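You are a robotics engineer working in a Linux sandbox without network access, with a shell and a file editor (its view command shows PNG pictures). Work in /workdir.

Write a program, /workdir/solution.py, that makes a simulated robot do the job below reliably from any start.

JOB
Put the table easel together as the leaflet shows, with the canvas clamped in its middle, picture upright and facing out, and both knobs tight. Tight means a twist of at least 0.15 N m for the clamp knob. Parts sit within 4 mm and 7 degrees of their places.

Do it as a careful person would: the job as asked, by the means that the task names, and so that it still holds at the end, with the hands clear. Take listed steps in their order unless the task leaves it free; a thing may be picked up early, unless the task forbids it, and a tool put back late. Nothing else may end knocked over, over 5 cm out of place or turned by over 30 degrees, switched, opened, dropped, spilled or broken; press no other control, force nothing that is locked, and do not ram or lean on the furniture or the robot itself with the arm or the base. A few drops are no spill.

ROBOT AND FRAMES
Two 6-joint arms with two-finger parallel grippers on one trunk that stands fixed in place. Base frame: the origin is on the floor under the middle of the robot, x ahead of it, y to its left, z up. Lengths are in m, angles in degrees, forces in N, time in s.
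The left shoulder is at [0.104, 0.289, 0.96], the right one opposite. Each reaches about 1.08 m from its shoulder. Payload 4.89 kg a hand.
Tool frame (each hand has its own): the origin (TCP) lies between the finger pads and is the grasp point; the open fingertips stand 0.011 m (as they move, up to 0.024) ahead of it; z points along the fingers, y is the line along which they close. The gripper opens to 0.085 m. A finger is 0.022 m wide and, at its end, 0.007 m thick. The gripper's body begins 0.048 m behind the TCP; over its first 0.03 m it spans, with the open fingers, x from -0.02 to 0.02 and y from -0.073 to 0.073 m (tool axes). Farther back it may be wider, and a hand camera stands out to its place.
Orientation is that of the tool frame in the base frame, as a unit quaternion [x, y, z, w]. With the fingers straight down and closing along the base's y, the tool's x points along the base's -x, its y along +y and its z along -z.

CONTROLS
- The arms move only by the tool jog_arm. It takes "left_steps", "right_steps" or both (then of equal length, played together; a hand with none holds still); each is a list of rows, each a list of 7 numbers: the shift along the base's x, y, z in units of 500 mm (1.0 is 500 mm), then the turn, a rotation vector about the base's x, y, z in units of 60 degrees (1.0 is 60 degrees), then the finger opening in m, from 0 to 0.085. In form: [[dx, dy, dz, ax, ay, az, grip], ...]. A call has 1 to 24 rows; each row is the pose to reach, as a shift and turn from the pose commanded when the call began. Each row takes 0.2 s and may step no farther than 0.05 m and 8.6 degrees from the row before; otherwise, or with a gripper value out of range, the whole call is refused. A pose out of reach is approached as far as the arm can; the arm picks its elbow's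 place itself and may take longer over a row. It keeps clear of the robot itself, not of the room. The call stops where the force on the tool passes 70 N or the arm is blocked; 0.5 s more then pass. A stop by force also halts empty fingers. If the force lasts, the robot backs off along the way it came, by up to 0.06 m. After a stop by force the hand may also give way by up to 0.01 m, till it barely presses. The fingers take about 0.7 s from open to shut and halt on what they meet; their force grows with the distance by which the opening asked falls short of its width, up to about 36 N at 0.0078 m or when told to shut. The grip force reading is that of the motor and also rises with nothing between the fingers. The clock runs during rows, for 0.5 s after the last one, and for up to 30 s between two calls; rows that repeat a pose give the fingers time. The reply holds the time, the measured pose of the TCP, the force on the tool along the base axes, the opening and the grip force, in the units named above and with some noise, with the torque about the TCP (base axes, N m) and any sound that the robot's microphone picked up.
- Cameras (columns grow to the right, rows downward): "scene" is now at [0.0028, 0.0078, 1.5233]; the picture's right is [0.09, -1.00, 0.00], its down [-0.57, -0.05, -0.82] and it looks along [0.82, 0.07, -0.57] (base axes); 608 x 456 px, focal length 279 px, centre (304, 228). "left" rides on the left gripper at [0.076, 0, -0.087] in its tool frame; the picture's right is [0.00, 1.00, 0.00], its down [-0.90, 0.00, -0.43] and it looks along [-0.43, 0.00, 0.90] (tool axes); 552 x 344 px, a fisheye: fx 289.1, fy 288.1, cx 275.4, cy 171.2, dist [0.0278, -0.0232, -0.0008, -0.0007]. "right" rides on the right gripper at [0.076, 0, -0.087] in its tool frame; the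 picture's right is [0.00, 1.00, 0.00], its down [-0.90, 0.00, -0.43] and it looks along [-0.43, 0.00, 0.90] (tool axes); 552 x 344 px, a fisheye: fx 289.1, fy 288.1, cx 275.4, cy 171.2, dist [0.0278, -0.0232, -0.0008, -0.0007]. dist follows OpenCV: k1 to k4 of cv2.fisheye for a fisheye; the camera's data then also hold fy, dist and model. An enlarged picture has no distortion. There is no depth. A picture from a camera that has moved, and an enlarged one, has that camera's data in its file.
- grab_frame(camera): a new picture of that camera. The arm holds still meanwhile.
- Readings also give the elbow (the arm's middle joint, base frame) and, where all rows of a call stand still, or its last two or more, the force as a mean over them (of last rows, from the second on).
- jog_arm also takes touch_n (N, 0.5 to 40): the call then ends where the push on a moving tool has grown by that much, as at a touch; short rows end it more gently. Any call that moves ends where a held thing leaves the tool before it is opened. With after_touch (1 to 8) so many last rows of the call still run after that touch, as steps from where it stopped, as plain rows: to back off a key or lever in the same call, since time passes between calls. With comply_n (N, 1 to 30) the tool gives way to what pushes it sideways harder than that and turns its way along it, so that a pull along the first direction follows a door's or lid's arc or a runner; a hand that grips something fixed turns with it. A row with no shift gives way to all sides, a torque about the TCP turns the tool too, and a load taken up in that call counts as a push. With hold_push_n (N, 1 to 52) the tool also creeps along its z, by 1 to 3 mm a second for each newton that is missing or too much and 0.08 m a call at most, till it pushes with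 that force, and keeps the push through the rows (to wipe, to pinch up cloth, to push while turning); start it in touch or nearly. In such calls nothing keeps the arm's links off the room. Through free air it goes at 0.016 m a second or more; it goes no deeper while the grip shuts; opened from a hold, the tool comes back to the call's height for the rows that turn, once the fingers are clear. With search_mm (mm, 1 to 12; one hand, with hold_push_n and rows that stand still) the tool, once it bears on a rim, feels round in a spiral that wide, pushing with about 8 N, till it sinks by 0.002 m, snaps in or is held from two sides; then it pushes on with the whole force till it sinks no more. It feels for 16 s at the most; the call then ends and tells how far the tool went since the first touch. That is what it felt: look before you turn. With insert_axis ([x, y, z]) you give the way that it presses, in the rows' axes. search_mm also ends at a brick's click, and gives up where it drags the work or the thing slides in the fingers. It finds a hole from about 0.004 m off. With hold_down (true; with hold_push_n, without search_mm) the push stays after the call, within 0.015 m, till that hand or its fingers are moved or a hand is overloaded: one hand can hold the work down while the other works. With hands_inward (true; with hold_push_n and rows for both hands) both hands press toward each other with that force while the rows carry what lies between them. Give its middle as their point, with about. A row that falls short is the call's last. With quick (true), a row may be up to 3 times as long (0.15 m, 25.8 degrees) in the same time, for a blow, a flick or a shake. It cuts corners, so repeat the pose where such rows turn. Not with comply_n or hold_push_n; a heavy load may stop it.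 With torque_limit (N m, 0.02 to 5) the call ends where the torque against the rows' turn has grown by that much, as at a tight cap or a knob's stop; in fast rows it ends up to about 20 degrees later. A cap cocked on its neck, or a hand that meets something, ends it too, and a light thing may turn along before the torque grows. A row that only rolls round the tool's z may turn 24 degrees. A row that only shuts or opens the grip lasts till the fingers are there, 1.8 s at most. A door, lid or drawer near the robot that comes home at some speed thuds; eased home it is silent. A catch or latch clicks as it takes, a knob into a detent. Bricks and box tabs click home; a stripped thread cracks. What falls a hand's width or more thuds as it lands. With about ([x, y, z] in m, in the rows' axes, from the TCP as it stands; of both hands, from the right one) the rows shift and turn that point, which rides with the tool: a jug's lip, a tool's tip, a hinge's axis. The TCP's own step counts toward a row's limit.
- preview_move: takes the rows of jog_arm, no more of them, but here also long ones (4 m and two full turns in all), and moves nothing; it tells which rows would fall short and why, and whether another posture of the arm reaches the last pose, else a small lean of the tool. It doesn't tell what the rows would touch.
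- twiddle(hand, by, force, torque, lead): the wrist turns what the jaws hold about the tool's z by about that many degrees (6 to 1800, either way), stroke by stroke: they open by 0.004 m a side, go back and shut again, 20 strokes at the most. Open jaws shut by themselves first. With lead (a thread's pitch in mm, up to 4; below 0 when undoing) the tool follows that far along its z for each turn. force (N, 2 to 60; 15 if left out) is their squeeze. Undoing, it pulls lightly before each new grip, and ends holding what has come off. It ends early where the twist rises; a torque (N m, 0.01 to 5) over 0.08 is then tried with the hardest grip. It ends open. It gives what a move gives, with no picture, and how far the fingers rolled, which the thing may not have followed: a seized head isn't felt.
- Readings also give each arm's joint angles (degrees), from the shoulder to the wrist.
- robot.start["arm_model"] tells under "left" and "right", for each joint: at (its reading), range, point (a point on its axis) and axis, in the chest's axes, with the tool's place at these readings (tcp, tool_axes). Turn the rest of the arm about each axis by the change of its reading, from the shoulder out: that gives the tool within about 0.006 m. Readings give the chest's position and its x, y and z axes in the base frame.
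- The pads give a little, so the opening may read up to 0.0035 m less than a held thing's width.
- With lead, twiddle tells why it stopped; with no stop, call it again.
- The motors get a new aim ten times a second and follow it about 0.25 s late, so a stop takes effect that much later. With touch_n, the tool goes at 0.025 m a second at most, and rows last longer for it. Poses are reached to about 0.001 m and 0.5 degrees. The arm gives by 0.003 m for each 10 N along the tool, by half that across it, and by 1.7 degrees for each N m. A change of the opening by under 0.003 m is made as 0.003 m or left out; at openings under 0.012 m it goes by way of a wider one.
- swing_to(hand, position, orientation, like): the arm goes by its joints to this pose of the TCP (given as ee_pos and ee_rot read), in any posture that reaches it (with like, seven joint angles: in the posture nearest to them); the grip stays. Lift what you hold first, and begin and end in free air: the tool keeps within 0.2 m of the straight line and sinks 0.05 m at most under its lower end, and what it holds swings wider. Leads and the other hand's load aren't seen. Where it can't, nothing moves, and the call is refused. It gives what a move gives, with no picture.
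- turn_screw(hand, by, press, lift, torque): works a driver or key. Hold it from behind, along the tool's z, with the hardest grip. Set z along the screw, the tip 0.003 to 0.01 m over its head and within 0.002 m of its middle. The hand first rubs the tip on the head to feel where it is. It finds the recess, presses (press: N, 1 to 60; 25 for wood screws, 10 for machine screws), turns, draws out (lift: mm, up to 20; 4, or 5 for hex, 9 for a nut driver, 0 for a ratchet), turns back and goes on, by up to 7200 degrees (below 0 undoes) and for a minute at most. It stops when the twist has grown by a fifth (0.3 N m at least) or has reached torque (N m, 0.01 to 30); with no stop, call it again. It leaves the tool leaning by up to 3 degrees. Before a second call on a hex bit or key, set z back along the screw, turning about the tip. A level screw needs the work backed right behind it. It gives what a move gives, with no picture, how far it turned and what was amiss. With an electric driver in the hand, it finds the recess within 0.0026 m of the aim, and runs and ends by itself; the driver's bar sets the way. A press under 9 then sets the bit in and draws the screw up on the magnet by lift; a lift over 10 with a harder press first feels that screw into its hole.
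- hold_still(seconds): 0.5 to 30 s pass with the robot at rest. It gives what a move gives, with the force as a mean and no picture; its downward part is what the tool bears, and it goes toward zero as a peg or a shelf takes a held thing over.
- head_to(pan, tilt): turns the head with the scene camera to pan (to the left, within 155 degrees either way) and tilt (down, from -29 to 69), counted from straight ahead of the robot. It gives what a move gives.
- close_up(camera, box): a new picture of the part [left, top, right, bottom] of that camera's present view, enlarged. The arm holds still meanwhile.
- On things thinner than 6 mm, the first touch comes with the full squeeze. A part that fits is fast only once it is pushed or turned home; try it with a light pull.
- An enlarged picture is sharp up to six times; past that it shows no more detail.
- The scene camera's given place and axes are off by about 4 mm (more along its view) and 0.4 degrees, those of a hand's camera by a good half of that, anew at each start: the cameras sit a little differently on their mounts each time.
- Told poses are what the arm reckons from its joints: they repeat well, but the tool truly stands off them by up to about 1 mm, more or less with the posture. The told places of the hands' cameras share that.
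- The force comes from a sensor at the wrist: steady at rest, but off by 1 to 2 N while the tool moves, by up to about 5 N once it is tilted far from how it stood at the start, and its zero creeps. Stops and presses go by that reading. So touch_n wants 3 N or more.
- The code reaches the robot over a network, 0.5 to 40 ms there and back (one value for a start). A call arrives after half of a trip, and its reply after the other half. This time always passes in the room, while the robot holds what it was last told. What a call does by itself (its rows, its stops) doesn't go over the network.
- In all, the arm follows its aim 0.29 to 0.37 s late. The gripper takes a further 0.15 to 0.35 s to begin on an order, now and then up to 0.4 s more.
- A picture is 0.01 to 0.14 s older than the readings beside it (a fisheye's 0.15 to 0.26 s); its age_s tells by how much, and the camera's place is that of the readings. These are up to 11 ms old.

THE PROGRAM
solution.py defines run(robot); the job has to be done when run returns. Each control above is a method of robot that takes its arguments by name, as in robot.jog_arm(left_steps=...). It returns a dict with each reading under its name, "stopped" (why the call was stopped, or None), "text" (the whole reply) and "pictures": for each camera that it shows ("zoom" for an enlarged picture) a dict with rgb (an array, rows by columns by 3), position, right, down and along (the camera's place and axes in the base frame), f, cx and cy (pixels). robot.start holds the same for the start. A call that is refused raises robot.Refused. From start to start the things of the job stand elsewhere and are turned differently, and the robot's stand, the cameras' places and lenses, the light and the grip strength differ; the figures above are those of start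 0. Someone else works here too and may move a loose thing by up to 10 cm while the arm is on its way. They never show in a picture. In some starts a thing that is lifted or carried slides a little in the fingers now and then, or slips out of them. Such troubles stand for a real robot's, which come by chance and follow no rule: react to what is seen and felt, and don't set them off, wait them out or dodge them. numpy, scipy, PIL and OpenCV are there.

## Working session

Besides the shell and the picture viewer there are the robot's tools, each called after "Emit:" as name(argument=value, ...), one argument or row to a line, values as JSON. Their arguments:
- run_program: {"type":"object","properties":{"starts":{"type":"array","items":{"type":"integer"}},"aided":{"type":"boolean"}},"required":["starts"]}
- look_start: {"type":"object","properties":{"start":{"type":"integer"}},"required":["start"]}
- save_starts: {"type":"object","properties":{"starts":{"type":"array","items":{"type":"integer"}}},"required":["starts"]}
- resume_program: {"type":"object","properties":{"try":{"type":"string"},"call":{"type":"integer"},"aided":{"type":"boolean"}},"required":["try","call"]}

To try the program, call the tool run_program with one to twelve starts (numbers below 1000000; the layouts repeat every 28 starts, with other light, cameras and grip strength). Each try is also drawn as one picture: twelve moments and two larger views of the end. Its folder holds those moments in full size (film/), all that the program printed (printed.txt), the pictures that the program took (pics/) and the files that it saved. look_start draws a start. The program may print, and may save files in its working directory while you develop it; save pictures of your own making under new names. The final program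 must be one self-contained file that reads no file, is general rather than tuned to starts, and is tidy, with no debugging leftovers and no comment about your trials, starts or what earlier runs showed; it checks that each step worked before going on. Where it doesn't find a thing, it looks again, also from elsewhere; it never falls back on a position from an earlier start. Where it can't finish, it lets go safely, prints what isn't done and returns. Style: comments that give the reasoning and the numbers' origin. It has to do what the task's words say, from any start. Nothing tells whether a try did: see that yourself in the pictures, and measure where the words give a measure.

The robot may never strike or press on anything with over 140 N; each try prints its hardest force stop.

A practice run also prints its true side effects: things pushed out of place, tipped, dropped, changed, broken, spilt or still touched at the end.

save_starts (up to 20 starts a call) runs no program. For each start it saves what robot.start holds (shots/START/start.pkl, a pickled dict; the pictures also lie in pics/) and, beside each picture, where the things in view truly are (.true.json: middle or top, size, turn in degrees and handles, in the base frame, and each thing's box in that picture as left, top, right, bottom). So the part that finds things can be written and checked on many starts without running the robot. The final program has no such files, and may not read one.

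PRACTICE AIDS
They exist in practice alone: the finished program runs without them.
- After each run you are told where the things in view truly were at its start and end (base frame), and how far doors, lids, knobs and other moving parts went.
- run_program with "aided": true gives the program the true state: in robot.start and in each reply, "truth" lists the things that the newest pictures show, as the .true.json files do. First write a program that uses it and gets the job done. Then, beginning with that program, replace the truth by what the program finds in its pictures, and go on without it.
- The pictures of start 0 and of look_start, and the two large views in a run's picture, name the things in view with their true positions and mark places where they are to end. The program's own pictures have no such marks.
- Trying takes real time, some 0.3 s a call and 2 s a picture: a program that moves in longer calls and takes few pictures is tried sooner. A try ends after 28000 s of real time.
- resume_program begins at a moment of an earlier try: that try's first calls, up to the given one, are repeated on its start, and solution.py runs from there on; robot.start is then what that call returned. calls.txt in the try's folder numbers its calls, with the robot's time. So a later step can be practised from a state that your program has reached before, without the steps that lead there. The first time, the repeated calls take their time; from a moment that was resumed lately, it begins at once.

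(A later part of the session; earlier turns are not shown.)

```bash
cd /workdir/dev; cat s0_head.py s3_arm.py s5_rig.py
```

```text
"""Puts the table easel together, in the order of its leaflet."""
import contextlib
import functools
import itertools

import cv2
import numpy as np
from scipy.spatial.distance import cdist
from scipy.spatial.transform import Rotation

MM = 0.001
X, Y, Z = np.eye(3)
RANDOM = np.random.default_rng(0)


# ---------------------------------------------------------------------------
# Poses (4 x 4 matrices, lengths in m, angles in degrees)
# ---------------------------------------------------------------------------

def unit(v):
    v = np.asarray(v, float)
    return v / np.linalg.norm(v, axis=-1, keepdims=True)


def pose(place=(0, 0, 0), axes=np.eye(3)):
    T = np.eye(4)
    T[:3, :3], T[:3, 3] = axes, place
    return T


def shift(x=0.0, y=0.0, z=0.0):
    """A shift given in mm."""
    return pose(np.array([x, y, z]) * MM)


def turn(axis, degrees):
    return pose(axes=Rotation.from_rotvec(unit(axis) * degrees, degrees=True).as_matrix())


def frame(place, z, y):
    """The pose with this z axis whose y axis is nearest to y."""
    z = unit(z)
    y = unit(y - z * np.dot(y, z))
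    return pose(place, np.column_stack([np.cross(y, z), y, z]))


def inv(T):
    return pose(-T[:3, :3].T @ T[:3, 3], T[:3, :3].T)


def apply(T, points):
    return np.asarray(points) @ T[:3, :3].T + T[:3, 3]


def moved(T, by):
    """T shifted along the axes that it is given in."""
    return pose(T[:3, 3] + by, T[:3, :3])


def twist(step):
    """A small motion: a shift and a rotation vector (radians)."""
    return pose(step[:3], Rotation.from_rotvec(step[3:]).as_matrix())


def rotation_between(A, B):
    """The rotation vector (degrees) that takes A's axes to B's."""
    return Rotation.from_matrix(B[:3, :3] @ A[:3, :3].T).as_rotvec(degrees=True)


def gap(A, B):
    """Distance (m) and angle (degrees) between two poses."""
    return np.linalg.norm(A[:3, 3] - B[:3, 3]), np.linalg.norm(rotation_between(A, B))


def between(A, B, share):
    spin = Rotation.from_rotvec(rotation_between(A, B) * share, degrees=True).as_matrix()
    return pose(A[:3, 3] + share * (B[:3, 3] - A[:3, 3]), spin @ A[:3, :3])


def angle(a, b):
    return np.degrees(np.arccos(np.clip(unit(a) @ unit(b), -1, 1)))


# ---------------------------------------------------------------------------
# The arms: lengths from robot.start["arm_model"], outlines from pictures of one
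# hand taken by the other. Joint angles are the six that move, in degrees.
# ---------------------------------------------------------------------------

OTHER = {"left": "right", "right": "left"}
SIDE = {"left": 1, "right": -1}
UPPER_ARM, FOREARM, WRIST_OUT, WRIST_ON, WRIST_TO_TCP = 0.425, 0.392, 0.134, 0.100, 0.242
WIDE_OPEN = 0.085
# The joints' ranges, less a reserve; the elbow never quite straight, the wrist never flipped.
JOINT_LOW = np.array([-80, -40, 13, -40, 12, -171])
JOINT_HIGH = np.array([80, 100, 155, 255, 161, 171])


def arm_root(hand):
    return np.array([0.06, SIDE[hand] * 0.42, 0.96])


def solve_arm(hand, T):
    """Joint angles for tool poses (..., 4, 4); NaN where the arm can't take the pose."""
    side, x, z = SIDE[hand], T[..., :3, 0], T[..., :3, 2]
    wrist = T[..., :3, 3] - WRIST_TO_TCP * z - arm_root(hand)
    with np.errstate(invalid="ignore"):
        heading = (np.arctan2(wrist[..., 1], wrist[..., 0])
                   + side * np.arcsin(WRIST_OUT / np.hypot(wrist[..., 0], wrist[..., 1])))
        ahead = np.stack([np.cos(heading), np.sin(heading), 0 * heading], -1)
        q5 = np.arccos(-side * (z * np.cross(Z, ahead)).sum(-1))
        pitch = np.arctan2((z * ahead).sum(-1), z[..., 2]) - np.pi / 2
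        link = np.sin(pitch)[..., None] * ahead + np.cos(pitch)[..., None] * Z
        far, high = ((wrist - WRIST_ON * link) * ahead).sum(-1), (wrist - WRIST_ON * link)[..., 2]
        q3 = np.arccos((far ** 2 + high ** 2 - UPPER_ARM ** 2 - FOREARM ** 2)
                       / (2 * UPPER_ARM * FOREARM))
    q2 = np.arctan2(far, high) - np.arctan2(FOREARM * np.sin(q3), UPPER_ARM + FOREARM * np.cos(q3))
    q4 = (q2 + q3 + np.pi / 2 - pitch + 1.3) % (2 * np.pi) - 1.3
    q6 = -side * np.arctan2((x * np.cross(link, z)).sum(-1), -(x * link).sum(-1))
    q = np.degrees(np.stack([-side * heading, q2, q3, q4, q5, q6], -1))
    return np.where(((q >= JOINT_LOW) & (q <= JOINT_HIGH)).all(-1, keepdims=True), q, np.nan)


def strain(q):
    """Grows as joints near their ends or a singular posture; infinite out of reach."""
    reserve = np.minimum(q - JOINT_LOW, JOINT_HIGH - q)
    return np.nan_to_num((np.maximum(0, 1 - reserve / 25) ** 2).sum(-1), nan=np.inf)


def arm_at(hand, q):
    """The tool's pose at these joint angles, and balls round the links with 5 mm to spare."""
    side = SIDE[hand]
    q1, q2, q3, q4, q5, q6 = np.radians(q)
    ahead = np.array([np.cos(q1), -side * np.sin(q1), 0])
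    inward = np.array([-np.sin(q1), -side * np.cos(q1), 0])

    def leaning(from_vertical):
        return np.sin(from_vertical) * ahead + np.cos(from_vertical) * Z

    link = leaning(q2 + q3 - q4 + np.pi / 2)
    elbow = arm_root(hand) + UPPER_ARM * leaning(q2)
    forearm_end = elbow + FOREARM * leaning(q2 + q3)
    corner = forearm_end + WRIST_OUT * inward
    wrist = corner + WRIST_ON * link
    z = np.sin(q5) * leaning(q2 + q3 - q4 + np.pi) + np.cos(q5) * inward
    x = -np.cos(q6) * link + side * np.sin(q6) * np.cross(z, link)
    capsules = [(arm_root(hand) + 0.138 * inward, elbow + 0.138 * inward, 0.068, 6),
                (elbow, forearm_end, 0.052, 10),
                (forearm_end, forearm_end, 0.069, 1),
                (forearm_end - 0.02 * inward, corner, 0.047, 5),
                (corner - 0.025 * link, wrist, 0.047, 4),
                (wrist - 0.025 * z, wrist + 0.08 * z, 0.045, 4)]
    balls = np.vstack([np.linspace([*a, radius], [*b, radius], n) for a, b, radius, n in capsules])
    return pose(wrist + WRIST_TO_TCP * z, np.column_stack([x, np.cross(z, x), z])), balls


def fingertip(opening):
    """How far the fingertips stand ahead of the TCP: they swing on links 57 mm long."""
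    return 0.011 + 0.055 * (np.sqrt(1 - (opening / 0.1143 - 0.0876) ** 2) - 0.755)


@functools.lru_cache(maxsize=None)
def hand_balls(opening):
    """Balls that fill the gripper and its camera at this opening, in the tool's frame."""
    tip, half, share = fingertip(opening) / MM, opening / 2 / MM, opening / WIDE_OPEN
    finger = [(x, half + 3.5, tip - z, 3.5) for x in (-7.5, 0, 7.5) for z in (3.5, 11, 18, 26, 34)]
    finger += [(x, half + y, tip - 1.2, 1.2) for x in (-9.8, 9.8) for y in (1.2, 5.8)]
    finger += [(x, half + 8.5, tip - z, 5.5) for x in (-3, 3) for z in (12, 21, 30)]
    for x in (-1, 1):
        finger += list(np.linspace((7 * x, half + 15 + 8 * share, tip - 48, 9),
                                   (8 * x, 60 + 5 * share, -72 - 18 * share, 10), 5))
        finger += list(np.linspace((11 * x, half + 8, tip - 45, 7), (13 * x, 14, -78, 7), 4))
    body = [(0, 0, -69, 20), (0, 24, -88, 22), (0, -24, -88, 22), (0, 0, -132, 41), (0, 0, -155, 41),
            (82, 0, -105, 20), (55, 0, -119, 10), (-44, 8, -103, 18), (-44, -8, -103, 18)]
    return np.vstack([finger, np.array(finger) * (1, -1, 1, 1), body]) * MM


def padded(balls, share):
    """The hand's balls with room to spare, the more the farther they are from the TCP."""
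    return np.column_stack([balls[:, :3], balls[:, 3] + share * np.linalg.norm(balls[:, :3], axis=1)])
# ---------------------------------------------------------------------------
# The robot: moving clear of everything, and taking pictures
# ---------------------------------------------------------------------------

class Setback(Exception):
    """A step went wrong; it can be tried afresh."""


class Short(Setback):
    """An arm didn't get where it was to go, and has met nothing."""


def in_order(costs, most):
    """Indices of the lowest finite costs."""
    return [i for i in np.argsort(costs)[:most] if np.isfinite(costs[i])]


class Rig:
    """The robot and what it knows of the things around it."""

    def __init__(self, robot):
        self.robot, self.reading = robot, robot.start
        self.lenses = robot.start["pictures"]
        self.aim = {hand: self.tool(hand) for hand in SIDE}
        self.opening = {hand: WIDE_OPEN for hand in SIDE}
        self.mount = {hand: inv(self.tool(hand)) @ camera_pose(self.lenses[hand]) for hand in SIDE}
        self.head = camera_pose(self.lenses["scene"])
        self.correction = {camera: np.eye(4) for camera in self.lenses}
        self.board, self.room, self.things = Thing(BOARD), Thing(ROOM), []
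        self.easel = []                     # the base and what has been fitted to it
        self.whim = 0                       # grows with each setback, so that other grasps get a turn
        self.searching = True               # while so, a part may lie anywhere on the table

    # -- readings --

    def tool(self, hand):
        axes = Rotation.from_quat(self.reading[hand + "_ee_rot"]).as_matrix()
        return pose(self.reading[hand + "_ee_pos"], axes)

    def joints(self, hand):
        return np.delete(self.reading[hand + "_joint angles"], 2)   # the third doesn't move

    def width(self, hand):
        return min(WIDE_OPEN, max(0, round(self.reading[hand + "_grip_width"], 3)))

    def force(self, hand):
        return np.array(self.reading[hand + "_force"])

    def held(self, hand):
        return next((thing for thing in self.things if thing.hand == hand), None)

    def seen(self):
        """All things whose place is known."""
        self.room.place = self.board.place
        return [thing for thing in [self.board, self.room, *self.things] if thing.place is not None]

    # -- what is in the way --

    def solids(self, but=()):
        return Solids([(UNKNOWN, self.board.place)] * self.searching
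                      + [(thing.kind.shape, thing.place) for thing in self.seen()
                         if not thing.hand and thing not in but])

    def body(self, hand, q=None, opening=None, load=True):
        """Balls round an arm with its hand and load, as it stands or at the joint angles q."""
        tool, links = arm_at(hand, self.joints(hand) if q is None else q)
        tool = self.tool(hand) if q is None else tool
        balls = [links, placed_balls(tool, hand_balls(opening or self.width(hand)))]
        thing = self.held(hand)
        if thing and load:
            balls.append(placed_balls(tool @ inv(thing.grasp.tool), thing.kind.balls))
        return np.vstack(balls)

    def room_for(self, hand):
        """A function that tells how much room the arm has at given joint angles."""
        solids, other = self.solids(), self.body(OTHER[hand])

        def room(q):
            balls = self.body(hand, q)
            return min(solids.clearance(balls), ball_clearance(balls, other))
        return room

    # -- moving --

    def play(self, hand, poses, **options):
        """Sends tool poses as rows. Returns why the robot stopped, if it did."""
        for first in range(0, len(poses), 24):
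            start, rows = self.aim[hand], poses[first:first + 24]
            steps = [[*((T - start)[:3, 3] / 0.5).tolist(), *(rotation_between(start, T) / 60).tolist(),
                      float(self.opening[hand])] for T in rows]
            self.aim[hand] = rows[-1]
            self.note(hand, self.robot.jog_arm(**{hand + "_steps": steps}, **options))
            if self.reading["stopped"]:
                break
        return self.reading["stopped"]

    def note(self, hand, reading):
        self.reading = reading
        if hand and reading["stopped"]:
            self.aim[hand] = self.tool(hand)
        for thing in self.things:
            if thing.hand:
                thing.place = self.tool(thing.hand) @ inv(thing.grasp.tool)
                # The pads give by up to 3.5 mm; fingers that close farther are empty.
                if self.width(thing.hand) < max(2 * MM, thing.grasp.pinch.width - 9 * MM):
                    thing.hand = None
                    raise Setback(f"the {thing.kind.name} slipped out of the fingers")

    def line(self, hand, goal, pace=20, rest=2, **options):
        """Moves straight from the last aim, by so many mm a row, then rests for some rows."""
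        distance, degrees = gap(self.aim[hand], goal)
        count = max(1, int(np.ceil(max(distance / (pace * MM), degrees / min(7, max(1, pace / 2))))))
        poses = [between(self.aim[hand], goal, (k + 1) / count) for k in range(count)]
        return self.play(hand, poses + [goal] * rest, **options)

    def glide(self, hand, goal, pace=20, **options):
        """A straight move that ends in free air, where the reading is the best aim to go on from."""
        stopped = self.line(hand, goal, pace, **options)
        self.aim[hand] = self.tool(hand)
        return stopped

    def rest(self, seconds):
        self.note(None, self.robot.hold_still(seconds=seconds))

    def set_fingers(self, hand, opening):
        self.opening[hand] = min(opening, WIDE_OPEN)
        self.play(hand, [self.aim[hand]])

    def ready_fingers(self, hand, opening):
        """Sets empty fingers for their next task, away from whatever stands between or beside them."""
        swept = [hand_balls(round(width, 3)) for width in np.linspace(self.width(hand), opening, 5)]
        if self.solids().clearance(placed_balls(self.tool(hand), np.vstack(swept))) < 4 * MM:
            self.park(hand)
        self.set_fingers(hand, opening)

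    def travel(self, hand, goal):
        """Goes to a pose along a way on which arm and load keep clear of everything."""
        start, end = self.joints(hand), solve_arm(hand, goal)
        if np.isnan(end).any():
            raise Short(f"the {hand} arm can't reach a pose")
        slacks = (0, 0.04, 1) if self.held(hand) else (1,)
        way = next(filter(None, (self.plan(hand, start, end, slack) for slack in slacks)), None)
        if way is None:
            raise Short(f"no free way for the {hand} arm")
        pace = 30 if self.held(hand) else 42
        for a, b in zip(way, way[1:]):
            fine = [arm_at(hand, q)[0] for q in np.linspace(a, b, 9)]
            distance, degrees = np.max([gap(A, B) for A, B in zip(fine, fine[1:])], axis=0) * 8
            count = int(max(distance / (pace * MM), degrees / 7, np.abs(b - a).max() / 8)) + 1
            poses = [arm_at(hand, q)[0] for q in np.linspace(a, b, count + 1)[1:]]
            if b is end:
                poses[-1:] = [goal] * 3
            if self.play(hand, poses):
                raise Setback(f"the {hand} arm was stopped on its way")
        self.aim[hand] = self.tool(hand)
        if gap(self.tool(hand), goal)[0] > 5 * MM:
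            raise Short(f"the {hand} arm fell short")

    def fence(self, hand, ends, slack):
        """A function that tells, at given joint angles, how far the load is within the space
        that it is to keep to, and which shift would bring it there.

        That space lies low over the table, and the farther from its front edge the higher it
        is, so that a part that slips stays on the table. It takes in both ends of the way.
        """
        part = self.held(hand)
        middle = apply(inv(part.grasp.tool), part.kind.middle) if part else np.zeros(3)
        slanted = np.array([[1, 0, -0.25], Y, Z]) @ self.board.place[:3, :3].T

        def spot(q):
            return slanted @ (apply(arm_at(hand, q)[0], middle) - self.board.place[:3, 3])
        spots = np.array([spot(q) for q in ends])
        low = np.minimum(spots.min(0) - 0.01, (-0.1, -0.33, -1)) - slack
        high = np.maximum(spots.max(0) + (0.01, 0.01, 0.045), (1, 0.33, 0.13)) + slack

        def within(q):
            at = spot(q)
            inward = np.clip(at, low + 0.01, high - 0.01) - at
            return np.minimum(at - low, high - at).min(), np.linalg.solve(slanted, inward)
        return within

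    def plan(self, hand, start, end, slack):
        """Joint angles to pass through: straight if that is free, else by random stations; or None."""
        room, within = self.room_for(hand), self.fence(hand, (start, end), slack)
        sweep = np.array([1, 1, 0.65, 0.35, 0.3, 0.2]) * np.radians(1)  # m a degree, at the most
        tight = [(q, min(room(q), 20 * MM) - 2 * MM) for q in (start, end)]

        def free(a, b):
            # 20 mm of room is wanted, since the arm cuts corners; near an end, what that end has.
            length, gone = np.abs(b - a) @ sweep + 1e-9, 0
            while gone < length:
                q = a + (b - a) * gone / length
                wanted = min(20 * MM, *(has + 0.08 * np.abs(q - at) @ sweep for at, has in tight))
                spare = min(room(q) - wanted, within(q)[0])
                if spare < 0:
                    return False
                gone += spare + 8 * MM
            return True

        def tightened(way):
            """Draws each station toward the line between its neighbours, as far as is free."""
            for k, share in itertools.product(range(1, len(way) - 1), (0.9, 0.6, 0.4, 0.3, 0.2)):
                before, station, after = way[k - 1:k + 2]
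                line = np.linspace(before, after, 11)
                nearest = line[(np.abs(line - station) @ sweep).argmin()]
                station = station + share * (nearest - station)
                if free(before, station) and free(station, after):
                    way[k] = station
            return way

        def stations():
            """First those that lead straight out of either end, then more and more remote ones."""
            for far, q in itertools.product((0.04, 0.08, 0.14), (start, end)):
                tool = arm_at(hand, q)[0]
                for way in (-tool[:3, 2], Z, -X, unit(Z - tool[:3, 2] - X)):
                    yield solve_arm(hand, moved(tool, way * far))
            for spread in np.linspace(5, 80, 700):
                off = RANDOM.normal(size=6) * spread * (0.6, 0.7, 1, 1.3, 1, 1.3)
                share = np.clip(RANDOM.uniform(-0.3, 1.3), 0, 1)
                yield np.clip(start + (end - start) * share + off, JOINT_LOW, JOINT_HIGH)

        if free(start, end):
            return [start, end]
        trees = [[start]], [[end]]
        for station in stations():
            if not np.isnan(station).any():
                station = solve_arm(hand, moved(arm_at(hand, station)[0], within(station)[1]))
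            if np.isnan(station).any() or room(station) < 21 * MM:
                continue
            joined = []
            for tree in trees:
                near = sorted(tree, key=lambda way: np.abs(way[-1] - station) @ sweep + 0.1 * len(way))
                joined.append(next((way for way in near[:3] if free(way[-1], station)), None))
                if joined[-1]:
                    tree.append(joined[-1] + [station])
            if all(joined):
                return tightened(joined[0] + [station] + joined[1][::-1])
        return None

    def park(self, hand):
        """Fingers down, beside the robot and out of the head camera's view of the board."""
        goal = frame((0.47, SIDE[hand] * 0.5, 1.08), -Z, Y)
        if gap(self.tool(hand), goal)[0] > 5 * MM:
            self.travel(hand, goal)

    # -- looking --

    def camera_place(self, camera):
        return self.head if camera == "scene" else self.tool(camera) @ self.mount[camera]

    def snap(self, camera, points):
        """An enlarged picture of the part of the camera's view that holds these points."""
        lens = self.lenses[camera]
        local = apply(inv(self.camera_place(camera)), points)
        aside = np.hypot(local[:, 0], local[:, 1]) + 1e-9
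        off_axis = np.minimum(np.arctan2(aside, local[:, 2]), 1.0)
        radius = off_axis if lens.get("model") == "fisheye" else np.tan(off_axis)
        pixels = local[:, :2] * (lens["f"] * radius / aside)[:, None] + (lens["cx"], lens["cy"])
        size = np.array(lens["rgb"].shape[1::-1])
        half = np.maximum(np.ptp(pixels, axis=0) / 2 + 4, size / 12)    # six times at the most
        middle = np.clip((pixels.min(0) + pixels.max(0)) / 2, size / 12, size - size / 12)
        box = np.r_[np.maximum(middle - half, 0), np.minimum(middle + half, size)]
        reply = self.robot.close_up(camera=camera, box=[int(edge) for edge in box])
        balls = np.vstack([self.body(hand, load=False) for hand in SIDE])
        balls[:, 3] += 2 * MM
        return View(camera, reply["pictures"]["zoom"], self.correction[camera], balls)

    def watch(self, hand, points, direction, distances=(0.18, 0.22, 0.27, 0.33), roll=None, avoid=None):
        """Puts a hand's camera where it sees the points, looking about along direction."""
        count, middle = 4000, np.mean(points, axis=0)
        along = unit(unit(direction) + RANDOM.normal(size=(count, 3))
                     * RANDOM.uniform(0, 0.6, (count, 1)))
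        right = unit(np.cross(along, RANDOM.normal(size=(count, 3))))
        distance = RANDOM.choice(distances, count)
        cameras = np.tile(np.eye(4), (count, 1, 1))
        cameras[:, :3] = np.stack([right, np.cross(along, right), along,
                                   middle - along * distance[:, None]], -1)
        # The points are to show 8 degrees over the picture's middle, clear of the fingers.
        tools = cameras @ turn(X, -8) @ inv(self.mount[hand])
        q = solve_arm(hand, tools)
        costs = (strain(q) + 12 * (1 - along @ unit(direction)) + 3 * distance
                 + np.abs(np.nan_to_num(q) - self.joints(hand)).sum(1) / 600)
        if roll is not None:
            costs += 2 * (1 - right @ unit(roll))
        room, other = self.room_for(hand), self.body(OTHER[hand], load=False)
        choices = []
        for i in in_order(costs, count):
            if room(q[i]) > 20 * MM and (avoid is None
                                         or ball_clearance(self.body(hand, q[i]), avoid) > 20 * MM):
                shown = in_sight(cameras[i, :3, 3], points, self.seen(), other).mean()
                choices.append((costs[i] - 6 * shown, i))
                if len(choices) == 25:
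                    break
        for _, i in sorted(choices)[:3]:
            with contextlib.suppress(Short):
                return self.travel(hand, tools[i])
        raise Short(f"no place for the {hand} camera")

    def look_over(self, hand, spot, reach, direction, roll=None):
        """A hand's picture of what lies within so many mm of a spot on the table."""
        self.watch(hand, cube(spot + 0.01 * Z, 5), direction, np.array((0.18, 0.21)) + reach * MM, roll)
        return self.snap(hand, cube(spot, (reach, reach, 25)))


def cube(middle, mm):
    """The corners of a box that reaches so far each way from middle."""
    return middle + np.array(list(itertools.product((-1, 1), repeat=3))) * mm * MM
```

```bash
cd /workdir/dev; cat s2_parts.py s6_survey.py; sed -n 388,402p s8_easel.py; cat dbg.py
```

```text
# ---------------------------------------------------------------------------
# The kit and its table. All sizes are in mm, measured by triangulation in
# enlarged pictures. Each part is drawn as it sits in the easel: x to the back,
# y to the left, z up along the uprights.
# ---------------------------------------------------------------------------

BOARD_HEIGHT = 0.742                        # the parts board's top over the floor, m
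TABLE = -12                                 # the table's top, from the board's top
SPAN = 55                                   # from the easel's middle to each upright
BLOCK = shift(51.6, 0, 65.3) @ turn(Y, 10)  # top of the base's leaning block, between its sockets
CUP_RECESS = shift(-22.2, 0, 21)            # middle of the recess's rim in the base
SOCKET_DEPTH, RECESS_DEPTH = 40, 9
UPRIGHT_LENGTH, STUD_END, PEG_HOLE = 274.2, 300, 78
PEG_HEAD, PEG_PIN = 18, 22
BAR = 16                                    # thickness of the ledge and the clamp without the lip
CANVAS_HEIGHT, RAIL_THICKNESS, KNOB_HEIGHT, CUP_HEIGHT = 130, 12, 16, 42
ALONG_HOLE = turn(Y, -90)                   # turns a z axis to point out of an upright's front


class Pinch:
    """Two opposite faces that the pads can take.

    at: their middle, with y from one face to the other; size: their extent along at's x and z.
    """

    def __init__(self, width, at, size):
        self.width, self.at, self.size = width * MM, at, np.array(size) * MM
        xs, zs = (np.arange(1 - extent / 2, extent / 2, 2) for extent in size)
        self.face = np.array(list(itertools.product(xs, (0,), zs))) * MM    # points midway between them


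def box_pinch(axis, xs, ys, zs):
    span = np.array([xs, ys, zs], float)
    at = shift(*span.mean(1)) @ (turn(Z, 90), np.eye(4), turn(X, 90))[axis]
    size = np.abs(at[:3, :3].T @ np.ptp(span, axis=1))
    return Pinch(size[1], at, size[[0, 2]])


def round_pinches(radius, zs, by_ends):
    """A cylinder is taken across any diameter, on a strip 4 mm wide, or by its two ends."""
    middle, length = shift(z=np.mean(zs)), zs[1] - zs[0]
    pinches = [Pinch(2 * radius, middle @ turn(Z, a), (4, length)) for a in range(0, 180, 15)]
    if by_ends:
        pinches.append(Pinch(by_ends, shift(z=zs[1] - by_ends / 2) @ turn(X, 90), (radius, radius)))
    return pinches


class Kind:
    """A sort of part: its shape, where it can be taken, and the turns that leave it the same."""

    def __init__(self, name, shape, pinches=(), turns=(0,)):
        self.name, self.shape, self.pinches = name, shape, pinches
        self.twins = [turn(Z, a) for a in turns]
        self.round = len(turns) > 2
        self.corners = shape.corners()
        self.middle = (self.corners.min(0) + self.corners.max(0)) / 2
        self.size = np.ptp(self.corners, axis=0)
        self.solids = Solids([(shape, np.eye(4))])

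    def balls(self):
        return self.shape.balls()


def bar_with_lip(name, half_length, plain, lipped, lip):
    """The ledge and the clamp: a bar with two slots and a lip along its front.

    plain, lipped and lip are the heights of its two faces and of the lip's edge.
    """
    front, inner, back, ys = -32.5, -25.7, 16.1, (-half_length, half_length)
    shape = Shape().box((front, back), ys, (0, BAR), edges=False)
    shape.box((front, inner), ys, sorted((plain, lip)), edges=False)
    profile = [(front, plain), (back, plain), (back, lipped), (inner, lipped), (inner, lip),
               (front, lip)]
    for (x, z), (next_x, next_z) in zip(profile, profile[1:] + profile[:1]):
        shape.line((x, ys[0], z), (x, ys[1], z))
        for y in ys:
            shape.line((x, y, z), (next_x, y, next_z))
    for y, z in itertools.product((-SPAN, SPAN), (0, BAR)):
        shape.rect((-7.9, 7.9), (y - 11.9, y + 11.9), z)
    return Kind(name, shape, [box_pinch(0, (front, back), ys, (0, BAR)),
                              box_pinch(2, (front, inner), ys, sorted((plain, lip))),
                              box_pinch(2, (inner + 3, back), ys, (0, BAR))])


def kinds():
    any_turn = range(0, 360, 15)

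    board = Shape().box((-160, 160), (-410, 410), (TABLE, 0))
    board.box((-135, -105), (-75, 75), (0, 28))                     # holder of the pegs
    board.box((9.3, 24.7), (-320, -220), (0, 7))                    # batten for the clamp
    for xs in ((88.5, 100.2), (119.8, 131.5)):                      # rack of the canvas
        board.box(xs, (-330, -230), (0, 22))
    for x in (-75, 75):                                             # battens under the uprights
        board.box((x - 6, x + 6), (125, 225), (0, 8))
    for xs in ((-63.5, -54), (126.5, 136)):                         # cleats round the base
        board.box(xs, (-20, 20), (0, 8))
    for ys in ((-106.7, -97.2), (97.2, 106.7)):
        board.box((16, 56), ys, (0, 8))

    base = Shape().box((-52.1, 124.7), (-94.9, 94.9), (1, 21))
    base.box((-18, 18), (-84.9, 84.9), (-50, 0), BLOCK).ring(20.5, 0, CUP_RECESS)
    for y in (-SPAN, SPAN):
        base.rect((-7.15, 7.15), (y - 11.2, y + 11.2), 0, BLOCK)

    wood = (-7, 7), (-11, 11), (0, UPRIGHT_LENGTH)
    upright = Shape().outline(*wood).cylinder(2.8, (UPRIGHT_LENGTH, STUD_END - 1), rims=())
    upright.ring(1.85, STUD_END)
    # The peg's hole is chamfered; the solid is thinner there so as not to hide the inner rim.
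    for half, zs in ((7, (0, PEG_HOLE - 6)), (6, (PEG_HOLE - 6, PEG_HOLE + 6)),
                     (7, (PEG_HOLE + 6, UPRIGHT_LENGTH))):
        upright.box((-half, half), wood[1], zs, edges=False)
    for side, (radius, depth) in itertools.product((-1, 1), ((4.5, 7), (3.7, 6.2))):
        upright.ring(radius, side * depth, shift(z=PEG_HOLE) @ ALONG_HOLE)

    peg = Shape().cylinder(7, (0, PEG_HEAD)).cylinder(3.5, (0.8 - PEG_PIN, 0), rims=())
    peg.ring(2.9, -PEG_PIN)                                         # the pin's tip is chamfered

    bar = (-11, 11), (-75, 75), (0, RAIL_THICKNESS)
    rail = Shape().box(*bar)
    for y, z in itertools.product((-SPAN, SPAN), (0, RAIL_THICKNESS)):
        rail.ring(3.75, z, shift(y=y))

    sheet = (-8, 8), (-80, 80), (0, CANVAS_HEIGHT)
    knob = Shape().cylinder(13.75, (5, KNOB_HEIGHT)).cylinder(8, (0, 5))     # twelve-sided in truth
    knob.ring(3.2, KNOB_HEIGHT).ring(3.2, 0)
    return (Kind("board", board), Kind("base", base),
            Kind("upright", upright, [box_pinch(axis, *wood) for axis in (1, 0)], (0, 180)),
            Kind("peg", peg, round_pinches(7, (0, PEG_HEAD), None)
                 + round_pinches(3.5, (1 - PEG_PIN, 0), None), any_turn),
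            bar_with_lip("ledge", 100, 0, BAR, 23),
            Kind("canvas", Shape().box(*sheet), [box_pinch(0, *sheet)]),
            bar_with_lip("clamp", 78, BAR, 0, -7),
            Kind("top rail", rail, [box_pinch(axis, *bar) for axis in (0, 2)], (0, 180)),
            Kind("knob", knob, round_pinches(13.75, (5, KNOB_HEIGHT), KNOB_HEIGHT), any_turn),
            Kind("cup", Shape().cylinder(20, (0, CUP_HEIGHT)).ring(18.7, CUP_HEIGHT),
                 round_pinches(20, (0, CUP_HEIGHT), CUP_HEIGHT), any_turn))


BOARD, BASE, UPRIGHT, PEG, LEDGE, CANVAS, CLAMP, RAIL, KNOB, CUP = kinds()

# Where the board's holders present the parts, from the middle of its top. These
# are first guesses: each part is looked at before it is taken.
PRESENTED = [(BASE, shift()),
             (UPRIGHT, shift(-150, 145, 15) @ turn(Y, 90)),
             (UPRIGHT, shift(-150, 205, 15) @ turn(Y, 90)),
             (PEG, shift(-120, -50, 28)), (PEG, shift(-120, 50, 28)),
             (LEDGE, shift(-30, 284.3) @ turn(Z, 90)),
             (CANVAS, shift(110, -280)),
             (RAIL, shift(-30, 365) @ turn(Z, 90))]

# Where loose parts may lie, and how high they reach while it isn't known where.
AREA = (-186, 330), (-520, 450)
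UNKNOWN = Shape().box(*AREA, (0, 45), edges=False)


def surroundings():
    """What else stands about the board and is to be kept clear of."""
    shape = Shape()
    box = functools.partial(shape.box, edges=False)
    box((-187, 385), (-1300, 450), (-80, TABLE))                    # table
    box((380, 600), (-1300, 1300), (-80, 1200))                     # wall
    box((-900, 385), (480, 1300), (-80, 60))                        # side table, laden
    for ys in ((5, 440), (-1260, -820)):                            # leaning leaflets
        box((0, 15), ys, (0, 310), shift(166, 0, TABLE) @ turn(Y, 27))
    box((-162, 162), (-1300, -433), (TABLE, 1))                     # the other kit's board
    box((-42, -18), (-500, -472), (0, 46))                          # ... and its parts
    box((48, 92), (-510, -442), (0, 72))
    box((-135, 95), (-1300, -534), (0, 102))
    return Kind("room", shape)


ROOM = surroundings()


# ---------------------------------------------------------------------------
# Finding the board and calibrating the cameras on it
# ---------------------------------------------------------------------------

def plan_view(view, centre, half_size, height, cell):
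    """The picture laid on a level plane: colours on a grid of cells, rows along x."""
    xs, ys = (np.arange(-half, half, cell) + middle for half, middle in zip(half_size, centre))
    grid = np.stack([*np.meshgrid(xs, ys, indexing="ij"), np.full((len(xs), len(ys)), height)], -1)
    pixels, _ = view.project(grid)
    inside = ((pixels > 0) & (pixels < view.size - 1)).all(-1)
    return grid, view.sample(view.rgb, pixels), inside


def guess_board(view):
    """The board's pose, roughly, from the pattern of beech-coloured parts on it."""
    cell = 4 * MM
    grid, colours, inside = plan_view(view, (0.85, 0.2), (0.5, 0.8), BOARD_HEIGHT + 0.018, cell)
    warmth = np.where(inside, np.log((colours[..., 0] + 8) / (colours[..., 2] + 8)), 0)
    spots = np.mgrid[-0.2:0.2:cell, -0.45:0.45:cell].transpose(1, 2, 0)
    wood = Solids([(BOARD.shape, shift())] + [(kind.shape, at) for kind, at in PRESENTED
                                              if kind is not CANVAS])
    flat = np.column_stack([spots.reshape(-1, 2), np.tile((0.01, 0), (spots[..., 0].size, 1))])
    pattern = (wood.distances(flat) < 0).reshape(spots.shape[:2]).astype(np.float32)
    matches = []
    for yaw in np.arange(-30, 30.1, 2):
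        spin = cv2.getRotationMatrix2D((pattern.shape[1] / 2, pattern.shape[0] / 2), yaw, 1)
        scores = cv2.matchTemplate(warmth.astype(np.float32),
                                   cv2.warpAffine(pattern, spin, pattern.shape[::-1]),
                                   cv2.TM_CCOEFF_NORMED)
        row, column = np.unravel_index(scores.argmax(), scores.shape)
        matches.append((scores.max(), yaw, *(grid[row, column, :2] - spots[0, 0])))
    _, yaw, x, y = max(matches)
    return pose((x, y, BOARD_HEIGHT)) @ turn(Z, yaw)


def find_board(rig):
    """Sets the board and the parts in its holders, as the head camera sees them."""
    parts = [Thing(kind) for kind, _ in PRESENTED]
    fixed = [rig.board, *parts]
    table = np.array(list(itertools.product((0.6, 1.1), (-0.3, 0.65), (BOARD_HEIGHT,))))
    for pan, tilt in ((10, 42), (-10, 35), (30, 50)):
        rig.reading = rig.robot.head_to(pan=pan, tilt=tilt)
        rig.reading = rig.robot.hold_still(seconds=0.5)
        rig.head = camera_pose(rig.robot.grab_frame(camera="scene")["pictures"]["scene"])
        view = rig.snap("scene", table)
        rig.board.place = guess_board(view)
        for part, (_, at) in zip(parts, PRESENTED):
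            part.place = rig.board.place @ at
        fit([view], fixed, fixed, [Doubt(fixed, (8, 8, 4), (0.3, 0.3, 1.5), rig.board.place)])
        if support([view], parts[:1], fixed)[0] > 0.4:
            rig.things, rig.easel = parts, parts[:1]
            return
    raise Setback("the parts board wasn't found")


def calibrate(rig):
    """Finds how each camera really sits, and with that the true places of board and parts.

    A camera's offset turns with the hand while the board stays, so views from
    several sides and rolls tell the two apart. Returns the views of the board's free half.
    """
    board = rig.board
    # Spot (mm on the board), direction of view, the picture's right, and reach of the picture.
    shots = {"left": [((-30, 290, 10), (0.5, 0, -1), Y, 95), ((-20, 130, 20), (0.4, -0.8, -1), X, 95),
                      ((0, 0, 30), (1, -0.3, -0.7), -Z, 95), ((0, 30, 30), (0.5, -0.3, -1), Y, 95)],
             "right": [((0, -20, 30), (0.7, 1, -1), -X, 95), ((-10, -20, 30), (1, 0.4, -0.7), Y, 95),
                       ((-40, -280, 0), (0.1, 0, -1), -Y, 160), ((50, -260, 30), (1, 0, -0.8), Z, 120),
                       ((190, -270, 0), (0.1, 0.6, -1), None, 140)]}
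    views = []
    for hand, wanted in shots.items():
        views += [rig.look_over(hand, apply(board.place, np.array(spot) * MM), reach, direction, roll)
                  for spot, direction, roll, reach in wanted]
        rig.park(hand)
    views += [rig.snap("scene", cube(apply(board.place, (0.03, y, 0)), (220, 170, 20)))
              for y in (0.28, 0, -0.28)]
    settle_cameras(rig, views)
    return views[6:9] + views[-1:]


def settle_cameras(rig, views):
    """Fits each view alone, then shares its offset out between the board and its camera."""
    fixed = rig.seen()
    alone = {}
    for view in views:
        start = view.place
        for mm in (6, 12):
            view.place, doubt = start, Doubt([view], mm, 0.4)
            fit([view], fixed, fixed, [doubt])
            if support([view], fixed, fixed)[0] > 0.6:
                doubt.narrow(0.5, 0.04)
                alone[view] = doubt
                break
    by_camera = {camera: [view for view in alone if view.camera == camera] for camera in rig.lenses}
    if min(map(len, by_camera.values())) < 2:
        raise Setback("the pictures don't agree with the board")
    mounts = {camera: Doubt(own, *((5, 0.5) if camera == "scene" else (3, 0.3)))
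              for camera, own in by_camera.items()}
    doubts = [Doubt(fixed, (8, 8, 6), (0.3, 0.3, 0.7), rig.board.place), *mounts.values(),
              *alone.values()]
    for _ in range(2):
        refine(list(alone), fixed, fixed, doubts)
    for camera, doubt in mounts.items():
        rig.correction[camera] = rig.correction[camera] @ doubt.motion()


    return (inv(seat.place()) @ knob.place)[2, 3] / MM


def stroke(rig, seat, hand, degrees):
    """Takes the knob, turns it on by so much or till it is tight, and lets go. Returns the turn."""
    axis, opening, turned = seat.place(), rig.opening[hand], 0

    def twist_read():
        lever = (rig.tool(hand) - axis)[:3, 3]
        return (rig.reading[hand + "_ft_torque"] + np.cross(lever, rig.force(hand))) @ axis[:3, 2]

    zero = loaded = twist_read()
    rig.set_fingers(hand, 0)
    if abs(rig.width(hand) - KNOB.pinches[0].width) > 4 * MM:
        raise Setback("a knob isn't on its stud")
# ---- development only ----
import time as _time, pickle as _pickle
from PIL import Image as _Image
np.set_printoptions(suppress=True, precision=2, linewidth=200)
_n=[0]; _rig=[None]; SAVE=True; TOFILE=__name__!='solution'
def log(*a):
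    r=_rig[0]
    line=f"[{r.reading['time'] if r else 0:.0f}s c{getattr(r,'calls',0)}] "+' '.join(map(str,a))
    if TOFILE: open('log.txt','a').write(line+'\n')
    else: __import__("builtins").print(line,flush=True)
def rel(T,B=None):
    B=_rig[0].board.place if B is None else B
    D=inv(B)@T; return f"{(D[:3,3]*1000).round(2)} r{Rotation.from_matrix(D[:3,:3]).as_rotvec(degrees=True).round(2)}"
def overlay(view,things,world):
    im=np.ascontiguousarray((255*(view.rgb/255)**0.8).astype(np.uint8))
    for t in things:
        p,_=t.kind.shape.edges(apply(inv(t.place),view.place[:3,3])); p=apply(t.place,p)[::2]
        for u in view.project(p[view.shows(p,world)])[0]: im[int(round(u[1])),int(round(u[0]))]=(0,255,0) if not t.hand else (0,255,255)
    return im
_fit=fit
def fit(views,things,world,doubts):
    _fit(views,things,world,doubts)
    if SAVE:
        for v in views:
            if not hasattr(v,'tag'): v.tag='x'
            _Image.fromarray(overlay(v,things,world)).save(f'v{v.tag}.jpg',quality=92)
_snap=Rig.snap
def snap(self,camera,points):
    v=_snap(self,camera,points); _n[0]+=1; v.tag=f'{_n[0]:03d}_{camera}_c{self.calls}'; return v
Rig.snap=snap
class _Robot:
    def __init__(s,robot,rig): s._r=robot; s._rig=rig; s.start=robot.start; s.Refused=robot.Refused
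    def __getattr__(s,name):
        f=getattr(s._r,name)
        def g(**kw):
            t=_time.time(); r=f(**kw); s._rig.calls+=1; s._rig.spent[name]=s._rig.spent.get(name,0)+_time.time()-t
            if 'truth' in r:
                s._rig.truth=r['truth']; s._rig.truths.append(r['truth'])
            if r.get('stopped'): log('STOP',name,r['stopped'][:160])
            for k in r:
                if 'sound' in k or 'hear' in k: log('SOUND',k,r[k])
            return r
        return g
_init=Rig.__init__
def init(self,robot):
    self.calls=0; self.spent={}; self.truths=[]; self.truth=robot.start.get('truth',[]); _rig[0]=self; _init(self,_Robot(robot,self))
Rig.__init__=init
def save_state(rig,name='state.pkl'):
    st=dict(board=rig.board.place,correction=rig.correction,mount=rig.mount,head=rig.head,opening=rig.opening,aim=rig.aim,calls=rig.calls,
        lenses={c:{k:(v if k!='rgb' else np.zeros(v.shape,np.uint8)) for k,v in l.items()} for c,l in rig.lenses.items()},
        things=[(t.kind.name,t.place,t.hand,None if not t.hand else (t.grasp.tool,t.kind.pinches.index(t.grasp.pinch)),0) for t in rig.things])
    _pickle.dump(st,open(name,'wb')); log('saved',name)
def load_state(robot,path):
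    st=_pickle.load(open(path,'rb')); robot.start['pictures']=st['lenses']; rig=Rig(robot); rig.searching=False
    for k in('correction','mount','head','opening','aim','calls'): setattr(rig,k,st[k])
    rig.board.place=st['board']; K={k.name:k for k in(BASE,UPRIGHT,PEG,LEDGE,CANVAS,CLAMP,RAIL,KNOB,CUP)}
    for n,p,h,g,f in st['things']:
        t=Thing(K[n],p); t.hand=h; pass
        if h: t.grasp=Grasp(t.kind.pinches[g[1]],g[0])
        rig.things.append(t)
    rig.easel=rig.things[:1]
    return rig
def mark_seated(rig,kinds):
    rig.easel=rig.things[:1]; out=[]; u=globals()['usable']; globals()['usable']=lambda *a:{'left':[Grasp(CANVAS.pinches[0],np.eye(4))]}
    for seat in seats(rig):
        out.append(seat)
        if seat.part.kind in kinds: seat.part.seat=seat; rig.easel.append(seat.part)
    globals()['usable']=u
    return out
def record(rig,name,views,extra=None):
    if not SAVE: return
    st=dict(reading={k:v for k,v in rig.reading.items() if k not in('pictures','truth')},board=rig.board.place,extra=extra,
        things=[(t.kind.name,t.place,t.hand,None if not t.hand else (t.grasp.tool,t.kind.pinches.index(t.grasp.pinch)),0) for t in rig.things],
        views=[dict({k:v for k,v in vars(w).items() if k not in('rgb','tones')},png=cv2.imencode('.png',w.rgb.astype(np.uint8))[1]) for w in views])
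    _pickle.dump(st,open(f'r{views[0].tag[:3]}_{name}.pkl','wb'))
def replay(path):
    import glob,os
    st=_pickle.load(open(path,'rb')); pics=sorted(glob.glob(os.path.dirname(path)+'/pics/*_zoom.png'))
    rig=Rig.__new__(Rig); _rig[0]=rig; rig.reading=st['reading']; rig.board=Thing(BOARD,st['board']); rig.room=Thing(ROOM); rig.things=[]
    K={k.name:k for k in(BASE,UPRIGHT,PEG,LEDGE,CANVAS,CLAMP,RAIL,KNOB,CUP)}
    for n,p,h,g,f in st['things']:
        t=Thing(K[n],p); t.hand=h; pass
        if h: t.grasp=Grasp(t.kind.pinches[g[1]],g[0])
        rig.things.append(t)
    views=[]
    for d in st['views']:
        P=d['place']; v=View(d['camera'],dict(rgb=cv2.imdecode(d['png'],1),position=P[:3,3],right=P[:3,0],down=P[:3,1],along=P[:3,2],f=d['focal'],cx=d['centre'][0]+.5,cy=d['centre'][1]+.5),np.eye(4),d['robot_balls']); v.tag=d['tag']; views.append(v)
    return rig,views,st['extra']
_fit2=fit
def fit(views,things,world,doubts):
    if SAVE and hasattr(views[0],'tag') and not hasattr(views[0],'recorded'):
        views[0].recorded=True; record(_rig[0],things[0].kind.name.replace(' ','_'),views,[_rig[0].things.index(t) for t in things if t in _rig[0].things])
    _fit2(views,things,world,doubts)
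```

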